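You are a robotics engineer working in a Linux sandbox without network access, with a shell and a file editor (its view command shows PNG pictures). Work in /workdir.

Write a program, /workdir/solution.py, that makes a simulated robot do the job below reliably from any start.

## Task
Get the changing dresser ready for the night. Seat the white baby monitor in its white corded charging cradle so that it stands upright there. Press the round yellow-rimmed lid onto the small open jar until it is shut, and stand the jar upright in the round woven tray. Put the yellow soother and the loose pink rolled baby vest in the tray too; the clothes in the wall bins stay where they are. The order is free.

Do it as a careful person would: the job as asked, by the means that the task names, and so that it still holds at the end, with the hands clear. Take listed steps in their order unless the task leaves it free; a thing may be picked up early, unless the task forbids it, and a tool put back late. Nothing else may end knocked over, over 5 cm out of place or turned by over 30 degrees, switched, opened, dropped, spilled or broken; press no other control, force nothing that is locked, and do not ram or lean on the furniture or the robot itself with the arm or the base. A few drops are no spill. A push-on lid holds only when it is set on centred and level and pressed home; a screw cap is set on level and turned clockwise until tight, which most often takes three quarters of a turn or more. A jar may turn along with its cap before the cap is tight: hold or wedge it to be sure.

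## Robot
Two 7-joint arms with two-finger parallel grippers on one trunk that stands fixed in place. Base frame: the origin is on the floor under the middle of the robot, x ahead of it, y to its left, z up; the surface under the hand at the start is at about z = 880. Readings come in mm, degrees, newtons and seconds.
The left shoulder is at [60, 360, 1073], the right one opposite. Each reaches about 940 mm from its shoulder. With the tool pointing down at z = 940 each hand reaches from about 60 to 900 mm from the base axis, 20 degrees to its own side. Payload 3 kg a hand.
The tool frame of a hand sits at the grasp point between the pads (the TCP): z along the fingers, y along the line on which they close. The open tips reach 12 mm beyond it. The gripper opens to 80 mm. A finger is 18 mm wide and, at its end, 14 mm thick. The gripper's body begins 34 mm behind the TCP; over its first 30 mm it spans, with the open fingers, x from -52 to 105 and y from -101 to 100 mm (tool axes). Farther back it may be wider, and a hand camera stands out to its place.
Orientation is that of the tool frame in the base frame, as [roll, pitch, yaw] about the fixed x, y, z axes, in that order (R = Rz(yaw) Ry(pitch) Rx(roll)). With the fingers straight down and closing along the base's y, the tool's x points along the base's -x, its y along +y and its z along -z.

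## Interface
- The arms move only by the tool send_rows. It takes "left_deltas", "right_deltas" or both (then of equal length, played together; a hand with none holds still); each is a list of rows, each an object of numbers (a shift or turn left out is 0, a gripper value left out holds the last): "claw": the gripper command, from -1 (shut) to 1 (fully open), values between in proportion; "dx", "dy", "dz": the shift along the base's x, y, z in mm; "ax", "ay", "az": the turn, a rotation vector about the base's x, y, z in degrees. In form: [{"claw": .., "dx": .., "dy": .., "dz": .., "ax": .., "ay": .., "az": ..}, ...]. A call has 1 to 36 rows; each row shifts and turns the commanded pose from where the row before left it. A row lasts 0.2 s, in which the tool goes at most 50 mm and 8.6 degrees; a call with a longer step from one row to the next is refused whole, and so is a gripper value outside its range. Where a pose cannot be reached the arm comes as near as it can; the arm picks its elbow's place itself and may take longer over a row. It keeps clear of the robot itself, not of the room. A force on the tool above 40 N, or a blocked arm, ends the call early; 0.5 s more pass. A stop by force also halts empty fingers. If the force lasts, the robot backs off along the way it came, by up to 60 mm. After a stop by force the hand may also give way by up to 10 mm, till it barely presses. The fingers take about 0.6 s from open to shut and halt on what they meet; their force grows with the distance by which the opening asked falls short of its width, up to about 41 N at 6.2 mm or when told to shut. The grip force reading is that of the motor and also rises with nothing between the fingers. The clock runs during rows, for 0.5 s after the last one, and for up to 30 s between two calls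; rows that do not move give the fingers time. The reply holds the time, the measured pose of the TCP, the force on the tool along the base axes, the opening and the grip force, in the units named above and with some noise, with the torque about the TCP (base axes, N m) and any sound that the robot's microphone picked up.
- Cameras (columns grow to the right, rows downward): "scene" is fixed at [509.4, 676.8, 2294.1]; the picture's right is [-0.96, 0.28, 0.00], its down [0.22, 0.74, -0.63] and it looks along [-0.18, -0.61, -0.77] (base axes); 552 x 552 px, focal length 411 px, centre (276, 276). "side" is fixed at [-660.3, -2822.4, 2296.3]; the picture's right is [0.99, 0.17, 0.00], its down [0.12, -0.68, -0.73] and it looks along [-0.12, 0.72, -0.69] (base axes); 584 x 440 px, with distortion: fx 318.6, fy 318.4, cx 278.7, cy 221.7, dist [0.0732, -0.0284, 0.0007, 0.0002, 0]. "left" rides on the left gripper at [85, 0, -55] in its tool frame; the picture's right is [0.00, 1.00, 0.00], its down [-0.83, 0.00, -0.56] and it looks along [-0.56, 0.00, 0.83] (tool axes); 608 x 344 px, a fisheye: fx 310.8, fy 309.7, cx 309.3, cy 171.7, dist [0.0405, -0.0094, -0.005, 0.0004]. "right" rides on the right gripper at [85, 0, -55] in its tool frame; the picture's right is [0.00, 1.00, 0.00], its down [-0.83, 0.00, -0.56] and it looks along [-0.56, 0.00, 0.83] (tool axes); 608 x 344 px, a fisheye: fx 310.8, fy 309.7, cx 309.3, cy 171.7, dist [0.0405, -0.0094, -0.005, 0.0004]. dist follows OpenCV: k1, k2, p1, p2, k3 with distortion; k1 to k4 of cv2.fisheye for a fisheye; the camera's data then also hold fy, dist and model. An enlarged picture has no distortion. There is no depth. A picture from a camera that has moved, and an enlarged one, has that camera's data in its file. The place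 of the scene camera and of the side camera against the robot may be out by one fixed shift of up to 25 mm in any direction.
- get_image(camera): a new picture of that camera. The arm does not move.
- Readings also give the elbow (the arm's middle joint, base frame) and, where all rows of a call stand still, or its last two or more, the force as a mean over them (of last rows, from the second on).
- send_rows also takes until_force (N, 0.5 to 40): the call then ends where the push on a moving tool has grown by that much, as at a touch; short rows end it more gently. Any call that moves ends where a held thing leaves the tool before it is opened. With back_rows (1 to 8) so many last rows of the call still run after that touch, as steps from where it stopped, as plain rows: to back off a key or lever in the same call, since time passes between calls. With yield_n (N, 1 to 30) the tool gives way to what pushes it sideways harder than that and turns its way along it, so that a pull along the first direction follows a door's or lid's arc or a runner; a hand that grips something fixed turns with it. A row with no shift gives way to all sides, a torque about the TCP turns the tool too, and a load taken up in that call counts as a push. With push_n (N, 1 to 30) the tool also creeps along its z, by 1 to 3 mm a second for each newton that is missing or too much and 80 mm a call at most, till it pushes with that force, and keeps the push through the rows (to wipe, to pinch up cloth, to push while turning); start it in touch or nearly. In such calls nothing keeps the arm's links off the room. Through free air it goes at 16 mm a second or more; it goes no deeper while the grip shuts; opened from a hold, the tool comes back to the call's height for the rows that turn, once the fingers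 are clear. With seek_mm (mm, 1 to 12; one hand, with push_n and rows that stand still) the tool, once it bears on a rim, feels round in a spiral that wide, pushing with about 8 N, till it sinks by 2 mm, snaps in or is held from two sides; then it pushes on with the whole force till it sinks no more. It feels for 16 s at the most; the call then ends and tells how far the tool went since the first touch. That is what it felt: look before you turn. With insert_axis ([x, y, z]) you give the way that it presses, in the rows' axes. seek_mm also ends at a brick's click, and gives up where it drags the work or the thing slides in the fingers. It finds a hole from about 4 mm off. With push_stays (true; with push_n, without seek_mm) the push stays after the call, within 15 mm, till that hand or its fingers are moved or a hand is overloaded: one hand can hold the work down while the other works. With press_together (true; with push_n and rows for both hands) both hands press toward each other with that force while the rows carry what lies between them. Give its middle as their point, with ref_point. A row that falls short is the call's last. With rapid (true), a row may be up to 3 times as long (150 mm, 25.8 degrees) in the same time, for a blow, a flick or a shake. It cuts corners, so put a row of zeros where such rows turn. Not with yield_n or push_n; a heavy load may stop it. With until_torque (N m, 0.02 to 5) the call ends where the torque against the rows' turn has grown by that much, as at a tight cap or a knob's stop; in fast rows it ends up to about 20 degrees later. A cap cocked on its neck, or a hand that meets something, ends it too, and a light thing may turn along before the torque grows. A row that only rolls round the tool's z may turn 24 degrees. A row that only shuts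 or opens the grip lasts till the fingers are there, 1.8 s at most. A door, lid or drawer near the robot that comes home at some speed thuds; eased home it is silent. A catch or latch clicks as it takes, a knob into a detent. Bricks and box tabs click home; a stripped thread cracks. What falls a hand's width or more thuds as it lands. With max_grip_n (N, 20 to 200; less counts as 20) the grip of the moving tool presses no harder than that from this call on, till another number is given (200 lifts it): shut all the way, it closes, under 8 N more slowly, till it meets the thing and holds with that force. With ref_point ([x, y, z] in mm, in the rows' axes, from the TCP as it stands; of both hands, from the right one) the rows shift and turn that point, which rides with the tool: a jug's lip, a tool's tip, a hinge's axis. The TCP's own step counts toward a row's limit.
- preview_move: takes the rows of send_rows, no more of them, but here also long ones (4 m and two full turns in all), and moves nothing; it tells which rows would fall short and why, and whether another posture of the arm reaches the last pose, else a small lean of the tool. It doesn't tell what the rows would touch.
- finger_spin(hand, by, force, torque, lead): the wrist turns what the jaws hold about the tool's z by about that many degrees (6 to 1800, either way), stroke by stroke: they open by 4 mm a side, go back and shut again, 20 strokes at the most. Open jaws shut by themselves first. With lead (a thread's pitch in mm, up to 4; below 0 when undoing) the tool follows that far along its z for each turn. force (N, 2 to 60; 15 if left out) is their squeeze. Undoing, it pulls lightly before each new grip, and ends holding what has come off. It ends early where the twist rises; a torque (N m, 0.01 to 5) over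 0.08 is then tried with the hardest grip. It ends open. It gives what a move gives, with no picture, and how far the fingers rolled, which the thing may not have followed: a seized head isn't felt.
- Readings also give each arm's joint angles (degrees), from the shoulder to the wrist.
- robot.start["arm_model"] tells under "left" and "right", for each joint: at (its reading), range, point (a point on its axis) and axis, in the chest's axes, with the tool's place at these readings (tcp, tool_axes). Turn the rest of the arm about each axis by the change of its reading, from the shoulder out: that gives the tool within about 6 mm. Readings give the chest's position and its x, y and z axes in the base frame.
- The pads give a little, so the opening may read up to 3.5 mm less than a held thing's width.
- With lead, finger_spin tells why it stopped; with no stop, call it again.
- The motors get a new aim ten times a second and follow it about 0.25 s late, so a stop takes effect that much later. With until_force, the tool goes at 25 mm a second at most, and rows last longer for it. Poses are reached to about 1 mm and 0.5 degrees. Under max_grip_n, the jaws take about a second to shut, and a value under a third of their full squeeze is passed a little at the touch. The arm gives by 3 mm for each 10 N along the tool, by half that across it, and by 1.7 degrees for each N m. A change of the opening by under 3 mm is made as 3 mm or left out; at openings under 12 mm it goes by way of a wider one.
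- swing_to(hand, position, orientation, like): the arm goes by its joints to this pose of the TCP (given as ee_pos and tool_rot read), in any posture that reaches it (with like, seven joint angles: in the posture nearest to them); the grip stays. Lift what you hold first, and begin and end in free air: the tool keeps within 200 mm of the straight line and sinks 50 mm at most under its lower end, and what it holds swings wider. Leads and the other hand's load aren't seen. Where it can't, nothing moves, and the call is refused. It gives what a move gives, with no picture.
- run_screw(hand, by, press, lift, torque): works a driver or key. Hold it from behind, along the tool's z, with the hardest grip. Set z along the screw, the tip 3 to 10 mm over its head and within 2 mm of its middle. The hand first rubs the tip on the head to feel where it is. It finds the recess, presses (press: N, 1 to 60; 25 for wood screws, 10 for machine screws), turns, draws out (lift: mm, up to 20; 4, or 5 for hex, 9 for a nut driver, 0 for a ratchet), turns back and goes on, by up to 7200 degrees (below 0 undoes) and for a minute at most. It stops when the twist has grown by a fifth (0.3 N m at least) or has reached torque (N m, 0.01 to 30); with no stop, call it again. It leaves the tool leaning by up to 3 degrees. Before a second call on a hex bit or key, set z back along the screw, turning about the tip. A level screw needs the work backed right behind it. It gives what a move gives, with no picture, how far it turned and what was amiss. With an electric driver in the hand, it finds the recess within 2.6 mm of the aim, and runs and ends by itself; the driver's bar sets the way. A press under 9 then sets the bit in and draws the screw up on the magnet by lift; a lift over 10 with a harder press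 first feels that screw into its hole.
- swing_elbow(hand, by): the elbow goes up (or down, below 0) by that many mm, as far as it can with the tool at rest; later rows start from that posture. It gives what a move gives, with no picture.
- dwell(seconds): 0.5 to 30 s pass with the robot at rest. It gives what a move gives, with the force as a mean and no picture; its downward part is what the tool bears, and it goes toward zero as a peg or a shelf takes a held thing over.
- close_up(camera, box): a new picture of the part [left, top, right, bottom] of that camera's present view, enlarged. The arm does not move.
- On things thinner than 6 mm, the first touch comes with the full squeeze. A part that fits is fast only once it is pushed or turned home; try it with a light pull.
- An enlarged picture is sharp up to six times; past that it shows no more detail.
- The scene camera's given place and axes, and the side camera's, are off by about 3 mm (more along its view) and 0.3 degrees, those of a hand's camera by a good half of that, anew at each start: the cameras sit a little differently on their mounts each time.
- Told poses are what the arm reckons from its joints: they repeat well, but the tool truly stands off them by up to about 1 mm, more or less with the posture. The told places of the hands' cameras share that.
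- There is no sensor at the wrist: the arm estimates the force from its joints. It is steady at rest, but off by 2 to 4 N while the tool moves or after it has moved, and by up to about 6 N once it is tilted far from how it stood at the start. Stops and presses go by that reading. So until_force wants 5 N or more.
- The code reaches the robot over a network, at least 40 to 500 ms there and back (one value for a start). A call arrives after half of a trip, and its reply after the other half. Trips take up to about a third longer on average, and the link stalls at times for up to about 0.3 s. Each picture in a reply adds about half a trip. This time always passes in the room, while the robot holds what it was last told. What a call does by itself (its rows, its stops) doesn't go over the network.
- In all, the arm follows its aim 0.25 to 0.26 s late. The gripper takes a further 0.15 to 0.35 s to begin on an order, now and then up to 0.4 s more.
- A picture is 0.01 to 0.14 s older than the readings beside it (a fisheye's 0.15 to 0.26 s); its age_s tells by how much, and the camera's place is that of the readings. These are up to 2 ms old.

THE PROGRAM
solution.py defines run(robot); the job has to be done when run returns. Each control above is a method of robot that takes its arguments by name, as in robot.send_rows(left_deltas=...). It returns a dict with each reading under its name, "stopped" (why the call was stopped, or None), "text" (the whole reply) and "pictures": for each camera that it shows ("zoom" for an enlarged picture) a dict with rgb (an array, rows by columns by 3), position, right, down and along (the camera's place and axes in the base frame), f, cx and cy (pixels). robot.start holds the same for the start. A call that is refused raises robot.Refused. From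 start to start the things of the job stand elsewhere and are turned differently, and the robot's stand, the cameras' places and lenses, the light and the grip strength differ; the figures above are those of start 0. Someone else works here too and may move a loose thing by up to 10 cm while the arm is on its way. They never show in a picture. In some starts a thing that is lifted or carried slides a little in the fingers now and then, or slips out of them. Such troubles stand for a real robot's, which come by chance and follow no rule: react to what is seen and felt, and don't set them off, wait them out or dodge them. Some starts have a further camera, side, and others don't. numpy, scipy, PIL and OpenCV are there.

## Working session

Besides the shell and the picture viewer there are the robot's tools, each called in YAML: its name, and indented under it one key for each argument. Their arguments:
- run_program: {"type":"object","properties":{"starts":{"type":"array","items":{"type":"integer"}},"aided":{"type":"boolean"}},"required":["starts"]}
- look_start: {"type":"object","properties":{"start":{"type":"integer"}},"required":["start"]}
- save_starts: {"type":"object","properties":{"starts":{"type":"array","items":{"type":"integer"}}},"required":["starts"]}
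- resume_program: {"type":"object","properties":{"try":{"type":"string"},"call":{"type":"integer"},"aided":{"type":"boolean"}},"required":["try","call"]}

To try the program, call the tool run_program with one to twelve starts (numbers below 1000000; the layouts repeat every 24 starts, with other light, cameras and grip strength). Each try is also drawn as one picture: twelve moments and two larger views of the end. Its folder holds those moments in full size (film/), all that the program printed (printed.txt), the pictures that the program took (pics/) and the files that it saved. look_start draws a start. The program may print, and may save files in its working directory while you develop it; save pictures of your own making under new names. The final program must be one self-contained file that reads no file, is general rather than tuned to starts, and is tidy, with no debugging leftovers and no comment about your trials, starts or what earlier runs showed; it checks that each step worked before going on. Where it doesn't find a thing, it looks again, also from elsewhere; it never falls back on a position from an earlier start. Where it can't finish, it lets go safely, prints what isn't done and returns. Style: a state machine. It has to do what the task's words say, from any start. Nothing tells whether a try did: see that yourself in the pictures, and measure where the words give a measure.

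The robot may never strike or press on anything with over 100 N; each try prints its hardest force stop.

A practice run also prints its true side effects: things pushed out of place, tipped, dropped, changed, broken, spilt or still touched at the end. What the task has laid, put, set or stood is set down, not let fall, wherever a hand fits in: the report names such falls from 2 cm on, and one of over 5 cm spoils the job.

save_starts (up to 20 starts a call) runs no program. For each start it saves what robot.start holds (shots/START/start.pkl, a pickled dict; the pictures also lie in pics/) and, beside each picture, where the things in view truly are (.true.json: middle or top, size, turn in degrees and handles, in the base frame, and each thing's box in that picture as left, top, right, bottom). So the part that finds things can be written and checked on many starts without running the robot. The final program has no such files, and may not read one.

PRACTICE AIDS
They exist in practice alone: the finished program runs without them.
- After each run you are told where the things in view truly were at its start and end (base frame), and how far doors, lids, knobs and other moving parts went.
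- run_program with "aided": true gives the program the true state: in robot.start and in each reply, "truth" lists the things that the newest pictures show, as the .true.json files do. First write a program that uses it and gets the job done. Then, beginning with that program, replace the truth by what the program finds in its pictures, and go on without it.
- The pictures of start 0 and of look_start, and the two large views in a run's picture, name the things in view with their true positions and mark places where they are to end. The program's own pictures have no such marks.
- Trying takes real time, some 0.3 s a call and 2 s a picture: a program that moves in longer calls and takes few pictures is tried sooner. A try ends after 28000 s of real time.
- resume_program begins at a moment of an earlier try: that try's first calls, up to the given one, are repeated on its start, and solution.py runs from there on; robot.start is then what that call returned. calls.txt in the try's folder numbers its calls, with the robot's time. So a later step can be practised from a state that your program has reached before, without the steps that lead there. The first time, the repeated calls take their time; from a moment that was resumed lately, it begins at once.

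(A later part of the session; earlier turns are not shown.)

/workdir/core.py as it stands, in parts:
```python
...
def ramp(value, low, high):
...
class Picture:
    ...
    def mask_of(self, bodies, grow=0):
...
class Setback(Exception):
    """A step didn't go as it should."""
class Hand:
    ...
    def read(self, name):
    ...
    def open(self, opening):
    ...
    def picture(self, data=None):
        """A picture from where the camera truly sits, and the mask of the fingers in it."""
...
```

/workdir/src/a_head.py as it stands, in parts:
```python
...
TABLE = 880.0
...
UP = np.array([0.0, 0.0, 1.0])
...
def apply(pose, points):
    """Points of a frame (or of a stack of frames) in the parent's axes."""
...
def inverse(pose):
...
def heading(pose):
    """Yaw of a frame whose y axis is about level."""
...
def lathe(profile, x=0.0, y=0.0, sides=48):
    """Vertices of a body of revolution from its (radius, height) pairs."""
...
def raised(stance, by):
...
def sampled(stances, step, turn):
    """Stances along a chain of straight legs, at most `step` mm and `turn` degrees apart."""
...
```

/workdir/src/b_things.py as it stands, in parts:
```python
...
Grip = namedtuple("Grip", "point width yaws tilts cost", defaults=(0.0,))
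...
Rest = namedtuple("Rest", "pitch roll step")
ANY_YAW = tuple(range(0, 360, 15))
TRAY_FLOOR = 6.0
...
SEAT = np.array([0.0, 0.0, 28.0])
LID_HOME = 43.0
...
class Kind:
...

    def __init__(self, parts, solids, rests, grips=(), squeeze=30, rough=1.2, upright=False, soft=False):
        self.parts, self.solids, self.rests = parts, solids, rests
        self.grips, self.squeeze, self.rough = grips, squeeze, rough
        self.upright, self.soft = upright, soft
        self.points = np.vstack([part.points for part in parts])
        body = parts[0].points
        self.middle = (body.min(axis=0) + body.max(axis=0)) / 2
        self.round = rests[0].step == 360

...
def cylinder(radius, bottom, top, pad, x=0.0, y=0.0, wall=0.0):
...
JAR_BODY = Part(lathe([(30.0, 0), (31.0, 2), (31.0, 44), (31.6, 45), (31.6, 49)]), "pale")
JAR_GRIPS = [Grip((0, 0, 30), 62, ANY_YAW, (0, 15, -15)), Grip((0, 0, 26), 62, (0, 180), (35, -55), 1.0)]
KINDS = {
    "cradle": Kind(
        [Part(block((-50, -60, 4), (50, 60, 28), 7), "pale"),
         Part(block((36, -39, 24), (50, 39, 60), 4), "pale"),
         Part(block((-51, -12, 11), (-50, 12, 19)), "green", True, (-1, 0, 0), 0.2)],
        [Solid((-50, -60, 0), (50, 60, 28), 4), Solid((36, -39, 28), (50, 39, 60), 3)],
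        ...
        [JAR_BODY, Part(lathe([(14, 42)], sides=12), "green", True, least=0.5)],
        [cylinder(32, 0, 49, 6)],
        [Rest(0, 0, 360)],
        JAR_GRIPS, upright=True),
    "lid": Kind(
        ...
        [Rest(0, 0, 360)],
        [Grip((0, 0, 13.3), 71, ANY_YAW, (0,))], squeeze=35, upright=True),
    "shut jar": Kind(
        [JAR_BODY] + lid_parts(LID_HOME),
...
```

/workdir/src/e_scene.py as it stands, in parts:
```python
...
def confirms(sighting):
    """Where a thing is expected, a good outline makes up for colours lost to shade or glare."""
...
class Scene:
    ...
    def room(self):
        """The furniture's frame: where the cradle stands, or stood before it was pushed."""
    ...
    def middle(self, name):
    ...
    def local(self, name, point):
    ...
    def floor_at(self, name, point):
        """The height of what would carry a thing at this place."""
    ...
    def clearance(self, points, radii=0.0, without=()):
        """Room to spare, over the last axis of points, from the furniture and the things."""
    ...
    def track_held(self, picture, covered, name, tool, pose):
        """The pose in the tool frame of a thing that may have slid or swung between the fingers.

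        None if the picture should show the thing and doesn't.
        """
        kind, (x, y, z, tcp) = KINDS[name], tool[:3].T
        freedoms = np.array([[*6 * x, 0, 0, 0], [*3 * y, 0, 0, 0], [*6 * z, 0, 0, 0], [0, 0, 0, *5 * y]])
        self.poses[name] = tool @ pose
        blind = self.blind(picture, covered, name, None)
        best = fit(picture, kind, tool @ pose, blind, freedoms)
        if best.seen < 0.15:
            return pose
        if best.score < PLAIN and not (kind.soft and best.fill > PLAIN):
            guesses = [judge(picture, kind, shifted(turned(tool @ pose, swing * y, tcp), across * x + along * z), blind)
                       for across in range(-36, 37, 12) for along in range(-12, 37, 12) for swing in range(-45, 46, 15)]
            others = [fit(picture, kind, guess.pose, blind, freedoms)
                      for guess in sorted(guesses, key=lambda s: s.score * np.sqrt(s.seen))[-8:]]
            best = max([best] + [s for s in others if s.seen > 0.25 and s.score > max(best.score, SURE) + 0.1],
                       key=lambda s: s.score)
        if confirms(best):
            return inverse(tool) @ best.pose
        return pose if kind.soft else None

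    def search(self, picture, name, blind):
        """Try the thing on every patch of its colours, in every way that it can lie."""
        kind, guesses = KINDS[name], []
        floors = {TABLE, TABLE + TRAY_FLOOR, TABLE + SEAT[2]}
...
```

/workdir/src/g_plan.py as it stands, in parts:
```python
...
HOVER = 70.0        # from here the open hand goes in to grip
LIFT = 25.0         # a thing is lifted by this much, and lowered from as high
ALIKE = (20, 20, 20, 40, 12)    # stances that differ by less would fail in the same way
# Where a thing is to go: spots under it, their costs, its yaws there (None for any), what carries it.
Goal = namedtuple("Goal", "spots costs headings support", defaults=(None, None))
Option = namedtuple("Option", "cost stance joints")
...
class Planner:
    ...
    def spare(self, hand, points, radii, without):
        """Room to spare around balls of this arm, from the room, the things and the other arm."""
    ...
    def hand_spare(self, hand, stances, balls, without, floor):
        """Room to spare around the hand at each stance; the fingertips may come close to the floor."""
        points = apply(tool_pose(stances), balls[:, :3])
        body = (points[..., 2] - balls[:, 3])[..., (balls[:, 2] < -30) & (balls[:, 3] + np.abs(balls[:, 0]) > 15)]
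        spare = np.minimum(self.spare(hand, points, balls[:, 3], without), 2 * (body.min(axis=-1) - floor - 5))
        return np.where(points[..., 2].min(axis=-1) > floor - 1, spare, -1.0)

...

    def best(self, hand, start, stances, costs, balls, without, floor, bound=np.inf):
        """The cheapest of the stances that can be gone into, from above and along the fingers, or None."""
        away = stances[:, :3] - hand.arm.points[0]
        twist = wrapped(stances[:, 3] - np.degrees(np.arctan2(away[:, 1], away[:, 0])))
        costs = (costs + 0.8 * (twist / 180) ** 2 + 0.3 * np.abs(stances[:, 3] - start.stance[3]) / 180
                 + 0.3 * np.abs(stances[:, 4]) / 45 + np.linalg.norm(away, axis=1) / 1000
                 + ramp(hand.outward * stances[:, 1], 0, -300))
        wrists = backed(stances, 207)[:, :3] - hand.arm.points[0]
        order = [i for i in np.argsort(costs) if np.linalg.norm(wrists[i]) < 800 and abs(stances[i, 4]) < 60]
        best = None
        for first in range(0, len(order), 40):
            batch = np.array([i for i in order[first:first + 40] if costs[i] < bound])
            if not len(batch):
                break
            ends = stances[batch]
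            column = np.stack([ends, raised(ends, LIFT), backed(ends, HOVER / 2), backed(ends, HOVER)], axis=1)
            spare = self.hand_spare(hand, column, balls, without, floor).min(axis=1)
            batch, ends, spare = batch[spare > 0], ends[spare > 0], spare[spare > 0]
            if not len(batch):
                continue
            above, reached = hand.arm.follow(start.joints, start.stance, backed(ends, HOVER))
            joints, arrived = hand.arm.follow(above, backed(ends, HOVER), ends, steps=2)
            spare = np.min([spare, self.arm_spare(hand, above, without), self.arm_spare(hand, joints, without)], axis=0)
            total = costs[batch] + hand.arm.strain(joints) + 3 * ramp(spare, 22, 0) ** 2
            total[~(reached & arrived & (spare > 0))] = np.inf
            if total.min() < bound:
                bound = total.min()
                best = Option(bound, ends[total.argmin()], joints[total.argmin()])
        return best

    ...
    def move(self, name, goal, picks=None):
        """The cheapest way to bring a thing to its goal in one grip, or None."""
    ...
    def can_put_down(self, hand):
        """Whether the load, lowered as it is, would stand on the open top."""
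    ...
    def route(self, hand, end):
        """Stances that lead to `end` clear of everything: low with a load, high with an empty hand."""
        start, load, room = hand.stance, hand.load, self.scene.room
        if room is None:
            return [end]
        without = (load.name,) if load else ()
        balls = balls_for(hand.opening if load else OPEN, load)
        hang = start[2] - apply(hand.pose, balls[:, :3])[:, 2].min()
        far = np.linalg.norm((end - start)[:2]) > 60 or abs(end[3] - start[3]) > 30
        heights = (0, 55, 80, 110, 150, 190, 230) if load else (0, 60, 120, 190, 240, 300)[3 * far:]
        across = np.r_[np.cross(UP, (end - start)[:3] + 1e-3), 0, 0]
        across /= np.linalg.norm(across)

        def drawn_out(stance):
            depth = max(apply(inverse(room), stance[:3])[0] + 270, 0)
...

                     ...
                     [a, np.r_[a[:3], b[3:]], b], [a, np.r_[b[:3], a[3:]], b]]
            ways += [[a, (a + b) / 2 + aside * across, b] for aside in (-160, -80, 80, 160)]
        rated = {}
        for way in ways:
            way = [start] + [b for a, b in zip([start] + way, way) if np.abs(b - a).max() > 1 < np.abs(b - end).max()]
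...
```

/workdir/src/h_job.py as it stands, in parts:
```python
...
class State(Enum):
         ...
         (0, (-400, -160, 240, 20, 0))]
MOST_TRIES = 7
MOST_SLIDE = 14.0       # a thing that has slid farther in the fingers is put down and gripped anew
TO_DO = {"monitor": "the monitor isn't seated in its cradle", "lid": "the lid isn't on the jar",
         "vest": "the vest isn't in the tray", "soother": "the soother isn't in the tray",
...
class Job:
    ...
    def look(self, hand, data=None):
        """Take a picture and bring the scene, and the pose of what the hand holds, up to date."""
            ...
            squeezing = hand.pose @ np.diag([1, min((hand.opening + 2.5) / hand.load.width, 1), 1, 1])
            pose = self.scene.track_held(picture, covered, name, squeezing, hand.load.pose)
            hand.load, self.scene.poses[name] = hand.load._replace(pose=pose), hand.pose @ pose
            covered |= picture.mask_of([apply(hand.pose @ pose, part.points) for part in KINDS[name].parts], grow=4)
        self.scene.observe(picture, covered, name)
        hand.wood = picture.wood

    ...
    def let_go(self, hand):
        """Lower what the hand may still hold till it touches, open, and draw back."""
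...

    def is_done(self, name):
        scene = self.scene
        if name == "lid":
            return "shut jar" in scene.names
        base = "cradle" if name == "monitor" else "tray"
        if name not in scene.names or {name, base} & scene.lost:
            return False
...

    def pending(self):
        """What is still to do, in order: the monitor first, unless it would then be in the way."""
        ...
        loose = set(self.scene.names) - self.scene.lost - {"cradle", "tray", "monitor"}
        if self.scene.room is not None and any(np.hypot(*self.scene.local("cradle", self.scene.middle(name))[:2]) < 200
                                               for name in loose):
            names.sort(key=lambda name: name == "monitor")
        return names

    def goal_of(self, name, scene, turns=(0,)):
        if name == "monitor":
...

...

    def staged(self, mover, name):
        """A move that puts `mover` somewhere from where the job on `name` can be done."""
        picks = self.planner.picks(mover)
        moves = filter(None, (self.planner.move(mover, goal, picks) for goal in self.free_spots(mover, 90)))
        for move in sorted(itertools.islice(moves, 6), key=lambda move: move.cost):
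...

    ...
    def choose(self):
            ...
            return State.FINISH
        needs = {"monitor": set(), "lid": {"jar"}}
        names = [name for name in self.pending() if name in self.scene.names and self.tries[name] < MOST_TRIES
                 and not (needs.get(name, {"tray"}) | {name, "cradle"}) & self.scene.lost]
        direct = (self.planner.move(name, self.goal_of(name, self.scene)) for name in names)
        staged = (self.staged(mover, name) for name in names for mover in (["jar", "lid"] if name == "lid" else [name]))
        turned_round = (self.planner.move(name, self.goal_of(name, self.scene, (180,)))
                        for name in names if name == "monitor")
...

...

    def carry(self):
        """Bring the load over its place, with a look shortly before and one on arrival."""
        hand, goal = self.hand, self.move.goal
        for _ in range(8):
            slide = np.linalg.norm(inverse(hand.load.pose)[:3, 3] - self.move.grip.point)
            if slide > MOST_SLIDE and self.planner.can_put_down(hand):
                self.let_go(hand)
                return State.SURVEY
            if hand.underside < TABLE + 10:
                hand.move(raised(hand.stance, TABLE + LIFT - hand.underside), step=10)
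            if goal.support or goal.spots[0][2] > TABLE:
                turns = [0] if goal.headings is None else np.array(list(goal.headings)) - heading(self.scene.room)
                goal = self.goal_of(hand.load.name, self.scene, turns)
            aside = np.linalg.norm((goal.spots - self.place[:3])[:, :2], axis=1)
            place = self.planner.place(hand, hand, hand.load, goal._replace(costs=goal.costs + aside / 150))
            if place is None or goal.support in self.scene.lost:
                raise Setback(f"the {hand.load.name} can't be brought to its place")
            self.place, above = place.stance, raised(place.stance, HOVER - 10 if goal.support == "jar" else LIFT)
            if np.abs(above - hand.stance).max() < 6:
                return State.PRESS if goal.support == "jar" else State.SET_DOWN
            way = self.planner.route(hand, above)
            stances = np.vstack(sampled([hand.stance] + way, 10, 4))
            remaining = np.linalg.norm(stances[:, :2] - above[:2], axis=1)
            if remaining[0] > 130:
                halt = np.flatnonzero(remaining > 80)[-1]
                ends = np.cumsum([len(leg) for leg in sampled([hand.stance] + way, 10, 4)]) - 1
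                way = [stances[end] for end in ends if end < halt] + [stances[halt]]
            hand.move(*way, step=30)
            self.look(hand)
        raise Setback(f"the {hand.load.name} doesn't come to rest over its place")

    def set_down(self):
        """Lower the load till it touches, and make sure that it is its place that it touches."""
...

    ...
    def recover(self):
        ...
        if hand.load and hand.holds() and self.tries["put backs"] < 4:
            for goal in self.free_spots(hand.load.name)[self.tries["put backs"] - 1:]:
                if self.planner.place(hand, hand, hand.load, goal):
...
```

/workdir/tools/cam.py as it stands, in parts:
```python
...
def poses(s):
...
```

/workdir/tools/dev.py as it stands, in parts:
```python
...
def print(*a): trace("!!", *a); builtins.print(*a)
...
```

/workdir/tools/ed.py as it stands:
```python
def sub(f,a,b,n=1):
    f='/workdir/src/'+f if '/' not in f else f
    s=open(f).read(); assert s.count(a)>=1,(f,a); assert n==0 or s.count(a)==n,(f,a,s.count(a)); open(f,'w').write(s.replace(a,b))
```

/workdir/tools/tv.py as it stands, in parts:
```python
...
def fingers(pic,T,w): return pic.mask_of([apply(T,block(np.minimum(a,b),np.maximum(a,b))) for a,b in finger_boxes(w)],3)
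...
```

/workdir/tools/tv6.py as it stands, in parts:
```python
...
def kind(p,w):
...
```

```bash
cd /workdir && for s in 19 20 21 22 40 41; do echo "== $s"; awk '/MOVE lid/{f=1} /RELEASE/{if(f)exit} f' runs/009_start$s/trace.txt | grep "look" | tail -4 | python3 -c "
import sys
for l in sys.stdin:
    p=l.strip().split(' | '); print(p[0],*[x for x in p if x.startswith(('jar','*lid'))],sep=' | ')"; done; tools/tr.sh 9.23 "MOVE shut" 30 "shut" | cut -c1-150; grep "MOVE\|!!" runs/009_start23/trace.txt | cut -c1-150
```

```text
== 19
#40 look l | *lid s0.95v1.0 e[-0.1 0.4 -0.9]T1 in[0.2 -0.0 13.8]
#43 look l | *lid s0.95v1.0 e[-0.9 0.6 -0.2] in[0.0 0.2 13.8]
#46 look l | jar s0.94v0.7 e[-0.7 -0.4] | *lid s0.96v1.0 e[-0.2 -0.0 -0.8]T1 in[0.1 0.3 14.2]
#49 look l | jar s0.90v0.2 e[-0.7 -0.4] | *lid s0.94v1.0 e[-1.0 -0.1 -0.1]T1 in[0.2 0.1 13.8]
== 20
#111 look l | jar s0.95v0.6 e[0.4 1.3] | *lid s0.59v1.0 e[-0.7 0.8 -1.0]T1 in[-1.5 -0.4 13.8]
#114 look l | jar s0.83v0.6 e[0.4 1.3] | *lid s0.96v1.0 e[-0.8 -0.4 -0.5]T2 in[-1.5 -0.4 20.6]
#117 look l | jar s0.94v0.7 e[0.4 1.3] | *lid s0.94v1.0 e[-0.1 -0.6 -0.5] in[-1.3 -0.4 20.5]
#121 look l | jar s0.85v0.2 e[-0.6 1.3] | *lid s0.94v1.0 e[-0.1 -0.5 -0.9] in[-1.2 -0.2 20.6]
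== 21
#40 look l | *lid s0.96v1.0 e[-0.4 -0.1 0.5] in[-0.1 -0.2 13.3]
#43 look l | *lid s0.96v1.0 e[-0.3 -0.2 -0.0] in[0.4 -0.1 13.5]
#46 look l | jar s0.96v0.7 e[-0.4 -0.5] | *lid s0.95v1.0 e[-0.9 -0.7 -0.1] in[-0.0 0.0 13.3]
#49 look l | jar s0.91v0.2 e[-1.4 -0.5] | *lid s0.95v1.0 e[-0.9 0.1 0.5]T2 in[0.1 -0.1 13.1]
== 22
#16 look l | *lid s0.95v1.0 e[-0.5 -0.5 -0.0] in[0.1 0.0 13.1]
#19 look l | *lid s0.95v1.0 e[-0.3 0.0 0.4] in[0.2 -0.1 13.0]
#22 look l | jar s0.92v0.8 e[-0.0 -0.5] | *lid s0.96v1.0 e[-0.2 -0.7 -0.4] in[0.2 -0.2 13.1]
#25 look l | jar s0.92v0.2 e[-1.0 0.5] | *lid s0.94v1.0 e[-0.5 -0.4 -0.5]T1 in[0.1 0.0 13.2]
== 40
#122 look l | *lid s0.95v1.0 e[-0.5 0.5 -0.6]T1 in[-0.1 -0.0 13.6]
#125 look l | *lid s0.95v1.0 e[-0.7 0.7 -0.2] in[-0.2 0.2 13.7]
#128 look l | jar s0.95v0.7 e[-0.5 0.3] | *lid s0.95v1.0 e[-0.1 0.3 0.1] in[0.1 0.2 13.7]
#131 look l | jar s0.91v0.2 e[-0.5 0.3] | *lid s0.94v1.0 e[0.0 -0.1 0.1] in[-0.0 0.1 13.6]
== 41
#93 look l | *lid s0.96v1.0 e[-0.3 0.4 0.4] in[0.2 -0.4 13.4]
#96 look l | jar s0.90v0.3 e[0.2 0.1] | *lid s0.95v1.0 e[0.3 0.2 -0.1] in[-0.1 -0.3 13.2]
#99 look l | jar s0.92v0.7 e[0.2 0.1] | *lid s0.95v1.0 e[-0.5 0.1 0.2]T1 in[0.2 -0.2 13.4]
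#102 look l | jar s0.89v0.2 e[-0.8 1.1] | *lid s0.94v1.0 e[0.3 0.3 -0.7] in[-0.2 -0.1 13.6]
MOVE shut jar left cost 4 w62 [492 388 910 -45 15] -> [679 -146 916 -5 15]  cpu1.2
APPROACH
#112 t166 l n10 [479 400 977 -45 14] w79.9 g0.1 F[-1 -1 -0]
#113 look l | shut j s0.89v0.9 e[1.1 -0.2]
#114 t169 l n10 uf8 [485 393 944 -45 15] w79.9 g0.1 F[-0 0 0]
#115 look l | shut j s0.91v1.0 e[1.3 -1.3]
#116 t172 l n10 uf8 [493 387 909 -45 15] w79.9 g0.1 F[-1 0 -0]
#117 look l | shut j s0.78v0.8 e[1.3 -1.3]
GRASP
#118 t174 l n1 [493 387 909 -45 15] w62.6 g27.3 F[-1 0 0]
#119 t175 l n2 [493 387 909 -45 15] w62.6 g27.0 F[-1 0 0]
#120 t176 l n5 [492 387 934 -45 15] w62.6 g26.6 F[-1 0 -2]
#121 look l | *shut j s0.97v0.7 e[0.9 -0.0 2.0] in[9.5 0.0 28.1]
CARRY
#123 t182 l n18 [650 -62 980 -11 16] w62.6 g26.9 F[1 1 -1]
#124 look l | *shut j s0.94v0.5 e[0.6 -0.6 1.9]T1 in[9.3 -0.1 27.8]
#126 t185 l n8 [680 -146 940 -11 16] w62.6 g26.4 F[0 0 -1]
#127 look l | *shut j s0.94v0.6 e[0.8 -0.3 2.6]T1 in[9.0 -0.1 28.2]
!! CARRY: the shut jar can't be brought to its place
RECOVER
CARRY
#129 t190 l n14 [529 -1 964 3 16] w62.6 g27.4 F[-1 1 -2]
#130 look l | *shut j s0.97v0.6 e[0.6 -0.8 2.6]T1 in[9.4 -0.3 28.1]
#132 t193 l n6 [445 1 930 3 16] w62.6 g27.2 F[0 1 -2]
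#133 look l | *shut j s0.97v0.7 e[1.3 -0.9 2.4]T1 in[9.0 -0.5 28.2]
SET_DOWN
#134 t196 l n23 uf6 [445 1 910 3 16] w62.6 g27.1 F[-1 -0 -1] row 11 : TOUCH
RELEASE
#135 t197 l n2 [445 1 910 3 16] w79.7 g0.1 F[-2 -1 -1]
#136 t199 l n7 [425 0 978 3 16] w79.7 g0.1 F[-1 -1 -0]
  MOVE vest right cost 1.9 w48 [414 -252 904 26 -0] -> [612 -177 910 26 0]  cpu1.1
  MOVE soother right cost 3.5 w16 [500 186 901 24 -0] -> [633 -88 907 84 0]  cpu3.9
  MOVE monitor left cost 8.9 w66 [355 98 977 52 45] -> [662 284 1001 7 45]  cpu0.3
  MOVE lid left cost 1.5 w71 [325 184 893 0 -0] -> [490 384 936 0 0]  cpu0.1
  MOVE shut jar left cost 4.8 w62 [492 388 910 -45 15] -> [679 -146 916 -5 15]  cpu1.2
!! CARRY: the shut jar can't be brought to its place
  MOVE shut jar right cost 7.9 w62 [445 1 906 48 -55] -> [754 -146 912 168 -55]  cpu5.2
!! CARRY: the shut jar can't be brought to its place
  MOVE shut jar left cost 7.0 w62 [427 -19 906 0 35] -> [719 -146 912 -20 35]  cpu4.3
!! APPROACH: the fingers met something on the way to the shut jar
  MOVE shut jar left cost 9.5 w62 [429 -20 906 0 35] -> [719 -146 912 -20 35]  cpu4.5
!! APPROACH: the fingers met something on the way to the shut jar
  MOVE shut jar right cost 8.8 w62 [431 -21 906 0 35] -> [696 -219 912 -60 35]  cpu4.6
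!! APPROACH: the fingers met something on the way to the shut jar
  MOVE shut jar right cost 10.2 w62 [434 -21 906 180 35] -> [719 -146 912 -20 35]  cpu5.1
!! APPROACH: the shut jar isn't where it was
  MOVE shut jar right cost 11.6 w62 [434 -21 906 0 35] -> [696 -219 912 -60 35]  cpu5.3
!! APPROACH: the fingers met something on the way to the shut jar
!! Not done: the shut jar isn't standing in the tray
!! tries {'shut jar': 7, 'setbacks': 7, 'surveys': 3} pics 68 cpu 56
```

```bash
cd /workdir && python3 - <<'E'
import sys; sys.path.insert(0,'tools')
from ed import sub
sub('b_things.py','''JAR_GRIPS = [Grip((0, 0, 30), 62, ANY_YAW, (0, 15, -15)), Grip((0, 0, 26), 62, (0, 180), (35, -55), 1.0)]
''','''JAR_GRIP = Grip((0, 0, 30), 62, ANY_YAW, (0, 15, -15))
''')
sub('b_things.py','''        [cylinder(32, 0, 49, 6)],
        [Rest(0, 0, 360)],
        JAR_GRIPS, upright=True),''','''        [cylinder(32, 0, 49, 6)],
        [Rest(0, 0, 360)],
        [JAR_GRIP, Grip((0, 0, 38), 63, ANY_YAW, (30,), 1.0)], upright=True),''')
sub('b_things.py','''        JAR_GRIPS, upright=True),''','''        [JAR_GRIP, Grip((0, 0, 47), 71, ANY_YAW, (30,), 1.5)], upright=True),''')
sub('b_things.py','''upright=False, soft=False):''','''upright=False, soft=False, leg=130):''')
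sub('b_things.py','''        self.upright, self.soft = upright, soft
''','''        self.upright, self.soft = upright, soft
        self.leg = leg      # how far it is carried from one look to the next
''')
sub('b_things.py','''        squeeze=35, upright=True),
    "soother"''','''        squeeze=35, upright=True, leg=50),
    "soother"''')

sub('g_plan.py','''LIFT = 25.0 ''','''LIFT = 15.0 ''')
sub('g_plan.py','''    def best(self, hand, start, stances, costs, balls, without, floor, bound=np.inf):''','''    def best(self, hand, start, stances, costs, balls, without, floor, bound=np.inf):''')
sub('g_plan.py','''        order = [i for i''','''        least = -4 if hand.load else 0      # a plan that is under way isn't dropped for a hair's breadth
        order = [i for i''')
sub('g_plan.py','''            batch, ends, spare = batch[spare > 0], ends[spare > 0], spare[spare > 0]''','''            batch, ends, spare = batch[spare > least], ends[spare > least], spare[spare > least]''')
sub('g_plan.py','''(reached & arrived & (spare > 0))''','''(reached & arrived & (spare > least))''')
sub('g_plan.py','''floor - 1, spare, -1.0)''','''floor - 1, spare, -20.0)''')
sub('g_plan.py','''        across = np.r_[np.cross(UP, (end - start)[:3] + 1e-3), 0, 0]
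        across /= np.linalg.norm(across)
''','''        along = np.r_[(end - start)[:2] + 1e-3, 0, 0, 0] / length
        across = np.r_[-along[1], along[0], 0, 0, 0]
        short_of = [np.r_[end[:2], start[2], end[3:]] - by * along for by in (90, 130, 190, 260) if by < length - 20]
''')
sub('g_plan.py','''        far = np.linalg.norm((end - start)[:2]) > 60 or abs(end[3] - start[3]) > 30
        heights = (0, 55, 80,''','''        length = np.linalg.norm((end - start)[:2] + 1e-3)
        far = length > 60 or abs(end[3] - start[3]) > 30
        heights = (0, 45, 70,''')
sub('g_plan.py','''(-160, -80, 80, 160)]
''','''(-160, -80, 80, 160)]
            ways += [[low, np.r_[low[:2], max(low[2], b[2]), low[3:]], b] for low in short_of if load]
''')

sub('h_job.py','''            pose = self.scene.track_held(picture, covered, name, squeezing, hand.load.pose)
            hand.load, self.scene.poses[name] = hand.load._replace(pose=pose), hand.pose @ pose
            covered |= picture.mask_of([apply(hand.pose @ pose, part.points) for part in KINDS[name].parts], grow=4)
''','''            pose = self.scene.track_held(picture, covered, name, squeezing, hand.load.pose)
            hand.load = hand.load._replace(pose=pose)
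            pose = self.scene.poses[name] = hand.pose @ pose
            covered |= picture.mask_of([apply(pose, part.points) for part in KINDS[name].parts], grow=4)
''')
sub('e_scene.py','''        """The pose in the tool frame of a thing that may have slid or swung between the fingers.

        None if the picture should show the thing and doesn't.
        """
''','''        """The pose in the tool frame of a thing that may have slid or swung between the fingers."""
''')
sub('e_scene.py','''        if confirms(best):
            return inverse(tool) @ best.pose
        return pose if kind.soft else None
''','''        if confirms(best):
            self.unseen.discard(name)
            return inverse(tool) @ best.pose
        if not kind.soft:
            self.unseen.add(name)
        return pose
''')
s=open('src/h_job.py').read()
a=s.index('    def carry('); b=s.index('    def set_down(')
s=s[:a]+'''    def carry(self):
        """Bring the load over its place, low and leg by leg, and plan anew where a look shows a change."""
        hand, name = self.hand, self.hand.load.name
        for _ in range(10):
            goal = self.move.goal
            if self.is_loose():
                if self.planner.can_put_down(hand):
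                    self.let_go(hand)
                    return State.SURVEY
                if goal.spots[0][2] > TABLE:
                    raise Setback(f"the {name} has slid in the fingers")
            if hand.underside < TABLE + LIFT / 2:
                hand.move(raised(hand.stance, TABLE + LIFT - hand.underside), step=5)
                self.look(hand)
            if goal.spots[0][2] > TABLE:
                goal = self.goal_of(name, self.scene, goal.turn)
            aside = np.linalg.norm((goal.spots - self.place[:3])[:, :2], axis=1)
            place = self.planner.place(hand, hand, hand.load, goal._replace(costs=goal.costs + aside / 150))
            if place is None or goal.support in self.scene.lost:
                raise Setback(f"the {name} can't be brought to its place")
            self.place, above = place.stance, raised(place.stance, 2 * LIFT if goal.support == "jar" else LIFT)
            if np.abs(above - hand.stance).max() < 4:
                return State.PRESS if goal.support == "jar" else State.SET_DOWN
            planned = self.landmarks(goal)
            for stance in np.vstack(sampled([hand.stance] + self.planner.route(hand, above), KINDS[name].leg, 60)):
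                hand.move(stance, step=20)
                self.look(hand)
                if np.abs(self.landmarks(goal) - planned).max() > 6 or goal.support in self.scene.lost:
                    break
        raise Setback(f"the {name} doesn't come to rest over its place")

'''+s[b:]
s=s.replace('''    def is_done(self, name):
''','''    def is_loose(self):
        """Whether the load has slid far in the fingers, or isn't seen where it should be."""
        load = self.hand.load
        slide = np.linalg.norm(inverse(load.pose)[:3, 3] - self.move.grip.point)
        return slide > MOST_SLIDE or load.name in self.scene.unseen and self.tries[load.name] < 4

    def landmarks(self, goal):
        """Points that a plan to carry rests on: of the load in the hand, and of what is to bear it."""
        points = apply(self.hand.load.pose, KINDS[self.hand.load.name].skin)
        return np.vstack([points, self.scene.middle(goal.support)]) if goal.support else points

    def is_done(self, name):
''')
a=s.index('    def goal_of('); b=s.index('    def staged(')
s=s[:a]+'''    def goal_of(self, name, scene, turn=0):
        if name == "monitor":
            cradle = scene.poses["cradle"]
            return Goal([apply(cradle, SEAT)], [0], {heading(cradle) + turn: 0}, "cradle", turn)
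        if name == "lid":
            return Goal([scene.poses["jar"][:3, 3] + LID_HOME * UP], [0], None, "jar")
        spots = np.vstack([lathe([(radius, TRAY_FLOOR)], sides=sides) for radius, sides in ((0, 1), (40, 8), (78, 16))])
        keep_front_for_jar = name != "shut jar" and not self.is_done("shut jar")
        costs = 2 * keep_front_for_jar * ramp(np.linalg.norm(spots[:, :2] + 78 * scene.room[:2, 0], axis=1), 100, 60)
        return Goal(spots + scene.poses["tray"][:3, 3], costs)

    def free_spots(self, name, near=BETWEEN_HANDS, most_turn=180):
        """Goals on the open top of the dresser, the roomy and near ones first."""
        spots = apply(self.scene.room, list(itertools.product(range(-350, -130, 50), range(-420, 41, 55), [0])))
        crowding = ramp(self.scene.clearance(spots[:, None] + 20 * UP, without=(name,)), 100, 40)
        costs = np.linalg.norm(spots[:, :2] - near, axis=1) / 250 + 2 * crowding
        turns = {heading(self.scene.room) + turn: abs(turn) / 60 for turn in range(-most_turn, most_turn + 1, 15)}
        return [Goal([spots[i]], [0], turns if name == "monitor" else None) for i in np.argsort(costs)
                if self.scene.floor_at(name, spots[i]) == TABLE and crowding[i] < 1]

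'''+s[b:]
open('src/h_job.py','w').write(s)
sub('h_job.py','''self.free_spots(mover, 90)''','''self.free_spots(mover, most_turn=90)''')
sub('h_job.py','''self.goal_of(name, self.scene, (180,))''','''self.goal_of(name, self.scene, 180)''')
sub('h_job.py','''MOST_TRIES = 7
''','''BETWEEN_HANDS = (500, 0)
MOST_TRIES = 7
''')
sub('g_plan.py','''# Where a thing is to go: spots under it, their costs, its yaws there (None for any), what carries it.
Goal = namedtuple("Goal", "spots costs headings support", defaults=(None, None))''','''# Where a thing is to go: spots under it and their costs, its yaws there and their costs (None for any),
# what bears it, and how it is turned against that.
Goal = namedtuple("Goal", "spots costs headings support turn", defaults=(None, None, 0))''')
sub('h_job.py','''            for goal in self.free_spots(hand.load.name)[self.tries["put backs"] - 1:]:''','''            near = hand.stance[:2] if self.is_loose() else BETWEEN_HANDS
            for goal in self.free_spots(hand.load.name, near)[self.tries["put backs"] - 1:]:''')
sub('h_job.py','''        needs = {"monitor": set(), "lid": {"jar"}}
        names = [name for name in self.pending() if name in self.scene.names and self.tries[name] < MOST_TRIES
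                 and not (needs.get(name, {"tray"}) | {name, "cradle"}) & self.scene.lost]''','''        names = [name for name in self.pending() if name in self.scene.names and self.tries[name] < MOST_TRIES
                 and not {name, BASES.get(name, "tray")} & self.scene.lost and self.scene.room is not None]''')
sub('h_job.py','''        base = "cradle" if name == "monitor" else "tray"
''','''        base = BASES.get(name, "tray")
''')
sub('h_job.py','''TO_DO = {''','''BASES = {"monitor": "cradle", "lid": "jar"}     # all else goes in the tray
TO_DO = {''')
sub('h_job.py','''        if self.scene.room is not None and any(np.hypot(*self.scene.local("cradle", self.scene.middle(name))[:2]) < 200
                                               for name in loose):
''','''        if "cradle" in self.scene.poses and any(np.hypot(*self.scene.local("cradle", self.scene.middle(name))[:2]) < 200
                                                for name in loose):
''')
E
grep -n "LIFT" src/[f-h]*.py | cut -c1-160; cat tools/fake.py | head -90
```

```text
src/g_plan.py:6:LIFT = 15.0         # a thing is lifted by this much, and lowered from as high
src/g_plan.py:70:            column = np.stack([ends, raised(ends, LIFT), backed(ends, HOVER / 2), backed(ends, HOVER)], axis=1)
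src/h_job.py:116:            hand.move(raised(hand.stance, TABLE - LIFT - hand.underside), step=2.5, touch=7)
src/h_job.py:250:        hand.move(raised(hand.stance, LIFT), step=10)
src/h_job.py:265:            if hand.underside < TABLE + LIFT / 2:
src/h_job.py:266:                hand.move(raised(hand.stance, TABLE + LIFT - hand.underside), step=5)
src/h_job.py:274:            self.place, above = place.stance, raised(place.stance, 2 * LIFT if goal.support == "jar" else LIFT)
src/h_job.py:289:            if hand.move(raised(self.place, -LIFT), step=2.5, touch=force) or hand.underside < floor + 9:
src/h_job.py:294:        hand.move(raised(hand.stance, LIFT), step=10)
src/h_job.py:295:        hanging = shifted(hand.pose @ hand.load.pose, (floor + LIFT - hand.underside) * UP)
src/h_job.py:316:        hand.move(raised(hand.stance, LIFT), step=5)
"""kinematic-only fake robot with perfect perception, to exercise planner + state machine"""
import sys,time,pickle; sys.path[:0]=['/workdir','/workdir/tools']
import core; from core import *
from tv import true_poses
class Fake:
    class Refused(Exception): pass
    def __init__(s,start):
        s.start=pickle.load(open(f'/workdir/shots/{start%24}/start.pkl','rb')); s.st=dict(s.start); s.t=0; s.calls=0; s.pics=0
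        s.world=true_poses(start); s.held={}
        chest=frame(s.start['chest position']); s.arms={h:Arm(s.start['arm_model'][h],chest) for h in HANDS}
    def pose(s,h): return frame(s.st[h+'_ee_pos'],*s.st[h+'_tool_rot'][::-1])
    def preview_move(s,**k): return {'text':'every row is in reach'}
    def swing_elbow(s,hand,by):
        pass
        s.st=dict(s.st); a=stance_of(frame(s.start[hand+'_ee_pos'],*s.start[hand+'_tool_rot'][::-1])); s.t+=2
        s.st[hand+'_joint angles']=s.arms[hand].follow(s.arms[hand].rest,a,stance_of(s.pose(hand))[None])[0][0]; return s.st
    def swing_to(s,hand,**k): print('     SWING'); return s.swing_elbow(hand,0)
    def send_rows(s,left_deltas=None,right_deltas=None,until_force=None,**k):
        h='left' if left_deltas else 'right'; rows=left_deltas or right_deltas; st=s.st=dict(s.st); st['stopped']=None; st['text']=''; s.calls+=1; s.t+=0.7
        assert len(rows)<=36
        for r in rows:
            P=s.pose(h); d=np.array([r.get(a,0) for a in('dx','dy','dz')]); w=np.array([r.get(a,0) for a in('ax','ay','az')])
            assert np.linalg.norm(d)<=50 and np.linalg.norm(w)<=8.6,r
            s.t+=max(0.2,np.linalg.norm(d)/25 if until_force else 0)
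            Q=shifted(turned(P,w,P[:3,3]),d)
            if h in s.held:
                n,X=s.held[h]; W=Q@X; mid=apply(W,KINDS[n].middle); sc=Scene(); sc.poses=s.world; fl=sc.floor_at(n,mid)
                if n=='lid' and fl>900: fl-=2 if until_force!=26 else 4
                if until_force and KINDS[n].lowest(W)<fl:
                    st['stopped']='force'; Q=shifted(Q,(fl-KINDS[n].lowest(W))*UP)
                    if until_force==26: st['text']='snap'
                s.world[n]=Q@X
                if st['text']=='snap': s.world['shut jar']=s.world.pop('jar'); s.world.pop('lid'); s.held.pop(h)
            a=stance_of(P); j,ok=s.arms[h].follow(np.array(st[h+'_joint angles']),a,stance_of(Q,a[3])[None],steps=1)
            if not ok[0] and getattr(s,'un',0)!=s.calls: s.un=s.calls; print('   UNREACHED',h,stance_of(Q).round(),j.round())
            st[h+'_joint angles']=j[0]; st[h+'_ee_pos']=Q[:3,3]; st[h+'_tool_rot']=Rotation.from_matrix(Q[:3,:3]).as_euler('xyz',degrees=True)
            if 'claw' in r:
                w=(r['claw']+1)*40; st[h+'_finger_force']=0
                if w==0:
                    n=s.job.move.name; s.held[h]=(n,inverse(Q)@s.world[n]); w=s.job.move.grip.width; st[h+'_finger_force']=20
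                else: s.held.pop(h,None)
                st[h+'_gripper_width']=w
            if st['stopped']: break
        return st
class J(Job):
    def look(s,hand,data=None):
        sc=s.scene; s.robot.pics+=1
        for n in sc.names: sc.poses[n]=s.robot.world[n]
        sc.lost=set(); sc.unseen=set()
    def choose(s):
        t=time.time(); r=super().choose(); m=s.move
        if r is State.APPROACH: print(f'  {m.name:9s}{m.hand.side:6s} cost {m.cost:.1f} w{m.grip.width}',m.pick.round().astype(int),'->',m.place.round().astype(int),'STAGE' if m.goal.spots[0][2]==TABLE else '',f'{time.time()-t:.1f}s',m.hand.joints.round().astype(int))
        return r
_route=Planner.route
def route(s,hand,end):
    try: return _route(s,hand,end)
    except Setback:
        b=balls_for(hand.opening if hand.load else OPEN,hand.load); w=(hand.load.name,) if hand.load else ()
        print('   noroute',hand.side,hand.stance.round(),end.round(),hand.joints.round(),s.hand_spare(hand,np.array([hand.stance,end]),b,w,877).round(),hand.arm.follow(hand.joints,hand.stance,end[None])); raise
Planner.route=route
if __name__=='__main__':
  for s in map(int,sys.argv[1:]):
    t=time.time(); r=Fake(s); j=r.job=J(r); print('start',s); j.run(); print(f'  sim {r.t:.0f}s calls {r.calls} pics {r.pics} cpu {time.time()-t:.0f}',flush=True)
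```

```bash
cd /workdir && python3 - <<'E'
import sys; sys.path.insert(0,'tools')
from ed import sub
sub('h_job.py','''hand.move(raised(hand.stance, TABLE - LIFT - hand.underside), step=2.5, touch=7)''','''hand.move(raised(hand.stance, TABLE - 2 * LIFT - hand.underside), step=2.5, touch=7)''')
sub('h_job.py','''hand.move(raised(self.place, -LIFT), step=2.5''','''hand.move(raised(self.place, -2 * LIFT), step=2.5''')
E
tools/build.sh; cd tools; cat e2.py; cat ds.py | head -40; export OMP_NUM_THREADS=1; (timeout 550 python3 fake.py 0 1 2 3 4 5 6 7 8 9 10 11 > /tmp/f1.txt 2>&1 &); timeout 550 python3 fake.py 12 13 14 15 16 17 18 19 20 21 22 23 > /tmp/f2.txt 2>&1; sleep 20; cat /tmp/f1.txt /tmp/f2.txt | grep -v "cost [0-5]\.[0-9] .*\]  [0-9]" | cut -c1-120 | tr '\n' '~' | sed 's/~  sim/ sim/g' | tr '~' '\n'
```

```text
import pickle,numpy as np
R=pickle.load(open('/tmp/ev.pkl','rb'))
names=sorted({x['name'] for x in R})
for lab,f in [('base',lambda f,e,v,s:s),('sqrtfill',lambda f,e,v,s:s/max(f,.01)),('edge.75',lambda f,e,v,s:max(s,.75*e*min(1,f/.55))),('edge.7',lambda f,e,v,s:max(s,.7*e*min(1,f/.55)))]:
    print(lab,*[f"{n}: miss {sum(f(*x['s'])<.5 for x in R if x['name']==n and x['pos'])} false {sum(f(*x['s'])>.5 and x['s'][2]>.2 for x in R if x['name']==n and not x['pos'])};" for n in names])
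"""data set: every logged look with a scene of true poses"""
from rp import *
def all_runs():
    out=[]
    for d in sorted(glob.glob('/workdir/runs/*/log.pkl')):
        b=os.path.basename(os.path.dirname(d)); out.append(f"{int(b[:3])}.{b.split('start')[1]}")
    return out
def true_pose(n,t):
    k=KINDS[n]; P=frame(yaw=t.get('yaw',0)+90); c=(k.points.min(0)+k.points.max(0))/2
    P=shifted(P,np.array(t['centre'])-apply(P,c))
    z=t['foot_top_z'][0]; P[2,3]=min((880,886,908),key=lambda f:abs(f-z))
    return P if abs(P[2,3]-z)<2.5 and t.get('tilt',0)<3 else None
def truths(e):
    sc=scene_of(e['after']); sure=set(); held=e['load_after'].name if e['load_after'] else None
    for t in e['truth']:
        if t.get('centre',[0,0,2000])[2]>1130: continue
        for n in sc.names:
            if NAMES[n]==t['name'] and n!=held:
                P=true_pose(n,t)
                if P is not None: sc.poses[n]=P; sure.add(n); sc.doubt=getattr(sc,'doubt',{}); sc.doubt[n]=1
    sc.lost={n for n in sc.names if n not in sc.poses}
    return sc,sure,held
def cover(e,p,cov,sc,held):
    if held: cov=cov|p.mask_of([apply(sc.poses[held],q.points) for q in KINDS[held].parts],grow=4)
    return cov
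start 0
  monitor  left   cost 2.5 w34 [677  53 976  65  22] -> [485  81 976 -93  22] STAGE 1.1s [ 22 -16   0 112   2  91  18]
  monitor  left   cost 10.2 w66 [484  73 977  -3  45] -> [ 842  197 1005   -3   45]  0.2s [ 13 -16   7 112   4  91  16] sim 203s calls 101 pics 73 cpu 9
start 1
  monitor  left   cost 7.0 w66 [627 -64 977   7  45] -> [ 435  -32  977 -135   45] STAGE 0.6s [ 11 -67 -19 141 -18 104  
     SWING sim 221s calls 105 pics 77 cpu 16
start 2 sim 176s calls 85 pics 61 cpu 13
start 3 sim 173s calls 81 pics 58 cpu 12
start 4 sim 176s calls 86 pics 62 cpu 8
start 5
   noroute right [494. 204. 916.  13.  15.] [ 691. -428.  922.   -7.   15.] [ 54.  33.  -1.  98. -15.  38.  52.] [87.  3
          6.95339005,  25.0771336 ,  -3.90224883]]), array([ True]))
CARRY: there is no clear way
   noroute right [490. -13. 916.  -7.  15.] [ 691. -428.  922.   -7.   15.] [ 49.  11.  -9. 133. -20.  27.  65.] [37.  3
          9.65503994,  25.25360489,  -5.76764224]]), array([ True]))
CARRY: there is no clear way
   noroute right [490. -13. 916.  -7.  15.] [ 691. -428.  922.   -7.   15.] [ 48.  11.  -8. 133. -21.  27.  65.] [37.  3
          8.89295509,  25.19810765,  -5.24291721]]), array([ True]))
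CARRY: there is no clear way
   noroute right [490. -13. 916.  -7.  15.] [ 691. -428.  922.   -7.   15.] [ 46.  11.  -6. 133. -21.  27.  65.] [37.  3
          8.01814813,  25.14112721,  -4.63222267]]), array([ True]))
CARRY: there is no clear way
   noroute right [490. -13. 916.  -7.  15.] [ 691. -428.  922.   -7.   15.] [ 44.  11.  -5. 133. -22.  28.  66.] [37.  3
          7.02208966,  25.08099803,  -3.94506908]]), array([ True]))
CARRY: there is no clear way
   noroute right [490. -13. 916.  -7.  15.] [ 691. -428.  922.   -7.   15.] [ 42.  11.  -3. 133. -23.  28.  66.] [37.  3
          5.88613244,  25.02403139,  -3.16057   ]]), array([ True]))
CARRY: there is no clear way
   noroute right [490. -13. 916.  -7.  15.] [ 691. -428.  922.   -7.   15.] [ 40.  11.  -1. 133. -24.  28.  67.] [37.  3
          4.58654915,  24.97230357,  -2.26183921]]), array([ True]))
CARRY: there is no clear way
Not done: the soother isn't in the tray sim 307s calls 153 pics 105 cpu 47
start 6 sim 167s calls 81 pics 58 cpu 7
start 7 sim 185s calls 90 pics 67 cpu 10
start 8
  jar      left   cost 1.8 w62 [310 336 910 -10 -15] -> [475  59 910 -10 -15] STAGE 0.8s [  8 -66 -18 141 -17 103  -3] sim 201s calls 96 pics 67 cpu 17
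start 9 sim 181s calls 85 pics 62 cpu 18
start 10
   UNREACHED left [ 599.  267. 1065.  -84.   30.] [[  98.    8.  -99.  123.   43.   63. -106.]]
     SWING sim 196s calls 93 pics 69 cpu 9
start 11
  vest     right  cost 7.4 w48 [333 -72 904  -5  30] -> [ 693 -256  910   55   30]  1.0s [ -9 -63 -10 142  -9 100 -15]
  jar      right  cost 3.1 w62 [644  39 910 211 -15] -> [363 -99 910  71 -15] STAGE 1.1s [-10 -43  17 132  11  98   0] sim 212s calls 100 pics 71 cpu 12
start 12 sim 185s calls 88 pics 64 cpu 15
start 13
  vest     left   cost 6.2 w48 [ 283 -288  904  -76   30] -> [ 633 -280  910  -36   30]  0.5s [ 11 -41  18 131  15  96   sim 172s calls 82 pics 59 cpu 8
start 14 sim 176s calls 84 pics 60 cpu 7
start 15
  vest     right  cost 7.3 w48 [ 328 -318  904  -83   15] -> [ 597 -364  910  -43   15]  1.1s [ -6 -63 -12 142 -11 100 - sim 179s calls 85 pics 61 cpu 8
start 16
   noroute right [594.  75. 916. -43. -15.] [ 755. -243.  922.  137.  -15.] [16. 38. 25. 90. -1. 57. 79.] [17.  3.] (arr
        -47.46283186,  52.64966491, -97.56444375]]), array([ True]))
CARRY: there is no clear way
     SWING
  jar      left   cost 1.8 w62 [703  75 910 -25  15] -> [409   7 910  -5  15] STAGE 0.9s [ 17 -31   8 126   8  92  29] sim 241s calls 117 pics 84 cpu 27
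start 17
  jar      left   cost 1.8 w62 [862 315 910 -62  15] -> [513  31 910 -62  15] STAGE 0.5s [ -2 -64 -14 142 -12 101 -11]
  monitor  right  cost 4.3 w34 [695  14 976 -42 -22] -> [503 -70 976  85 -22] STAGE 0.6s [ 12 -17   7 113   5  91  24]
  monitor  left   cost 9.3 w66 [502 -78 977  -5  45] -> [ 880  197 1005   -5   45]  0.2s [  0 -64 -14 142 -13 101  -9] sim 260s calls 122 pics 88 cpu 16
start 18
  monitor  left   cost 6.2 w34 [450 201 976 -33  30] -> [ 684  284 1004  -84   30]  0.2s [ 14 -42   9 133  10  96  26] sim 176s calls 85 pics 62 cpu 16
start 19 sim 178s calls 86 pics 63 cpu 15
start 20
  jar      left   cost 1.7 w62 [313 310 910  -9 -15] -> [467 119 910  -9 -15] STAGE 0.8s [ -1 -64 -14 142 -13 101 -10] sim 187s calls 90 pics 61 cpu 11
start 21 sim 173s calls 82 pics 59 cpu 10
start 22 sim 183s calls 85 pics 61 cpu 12
start 23 sim 183s calls 88 pics 64 cpu 14
```

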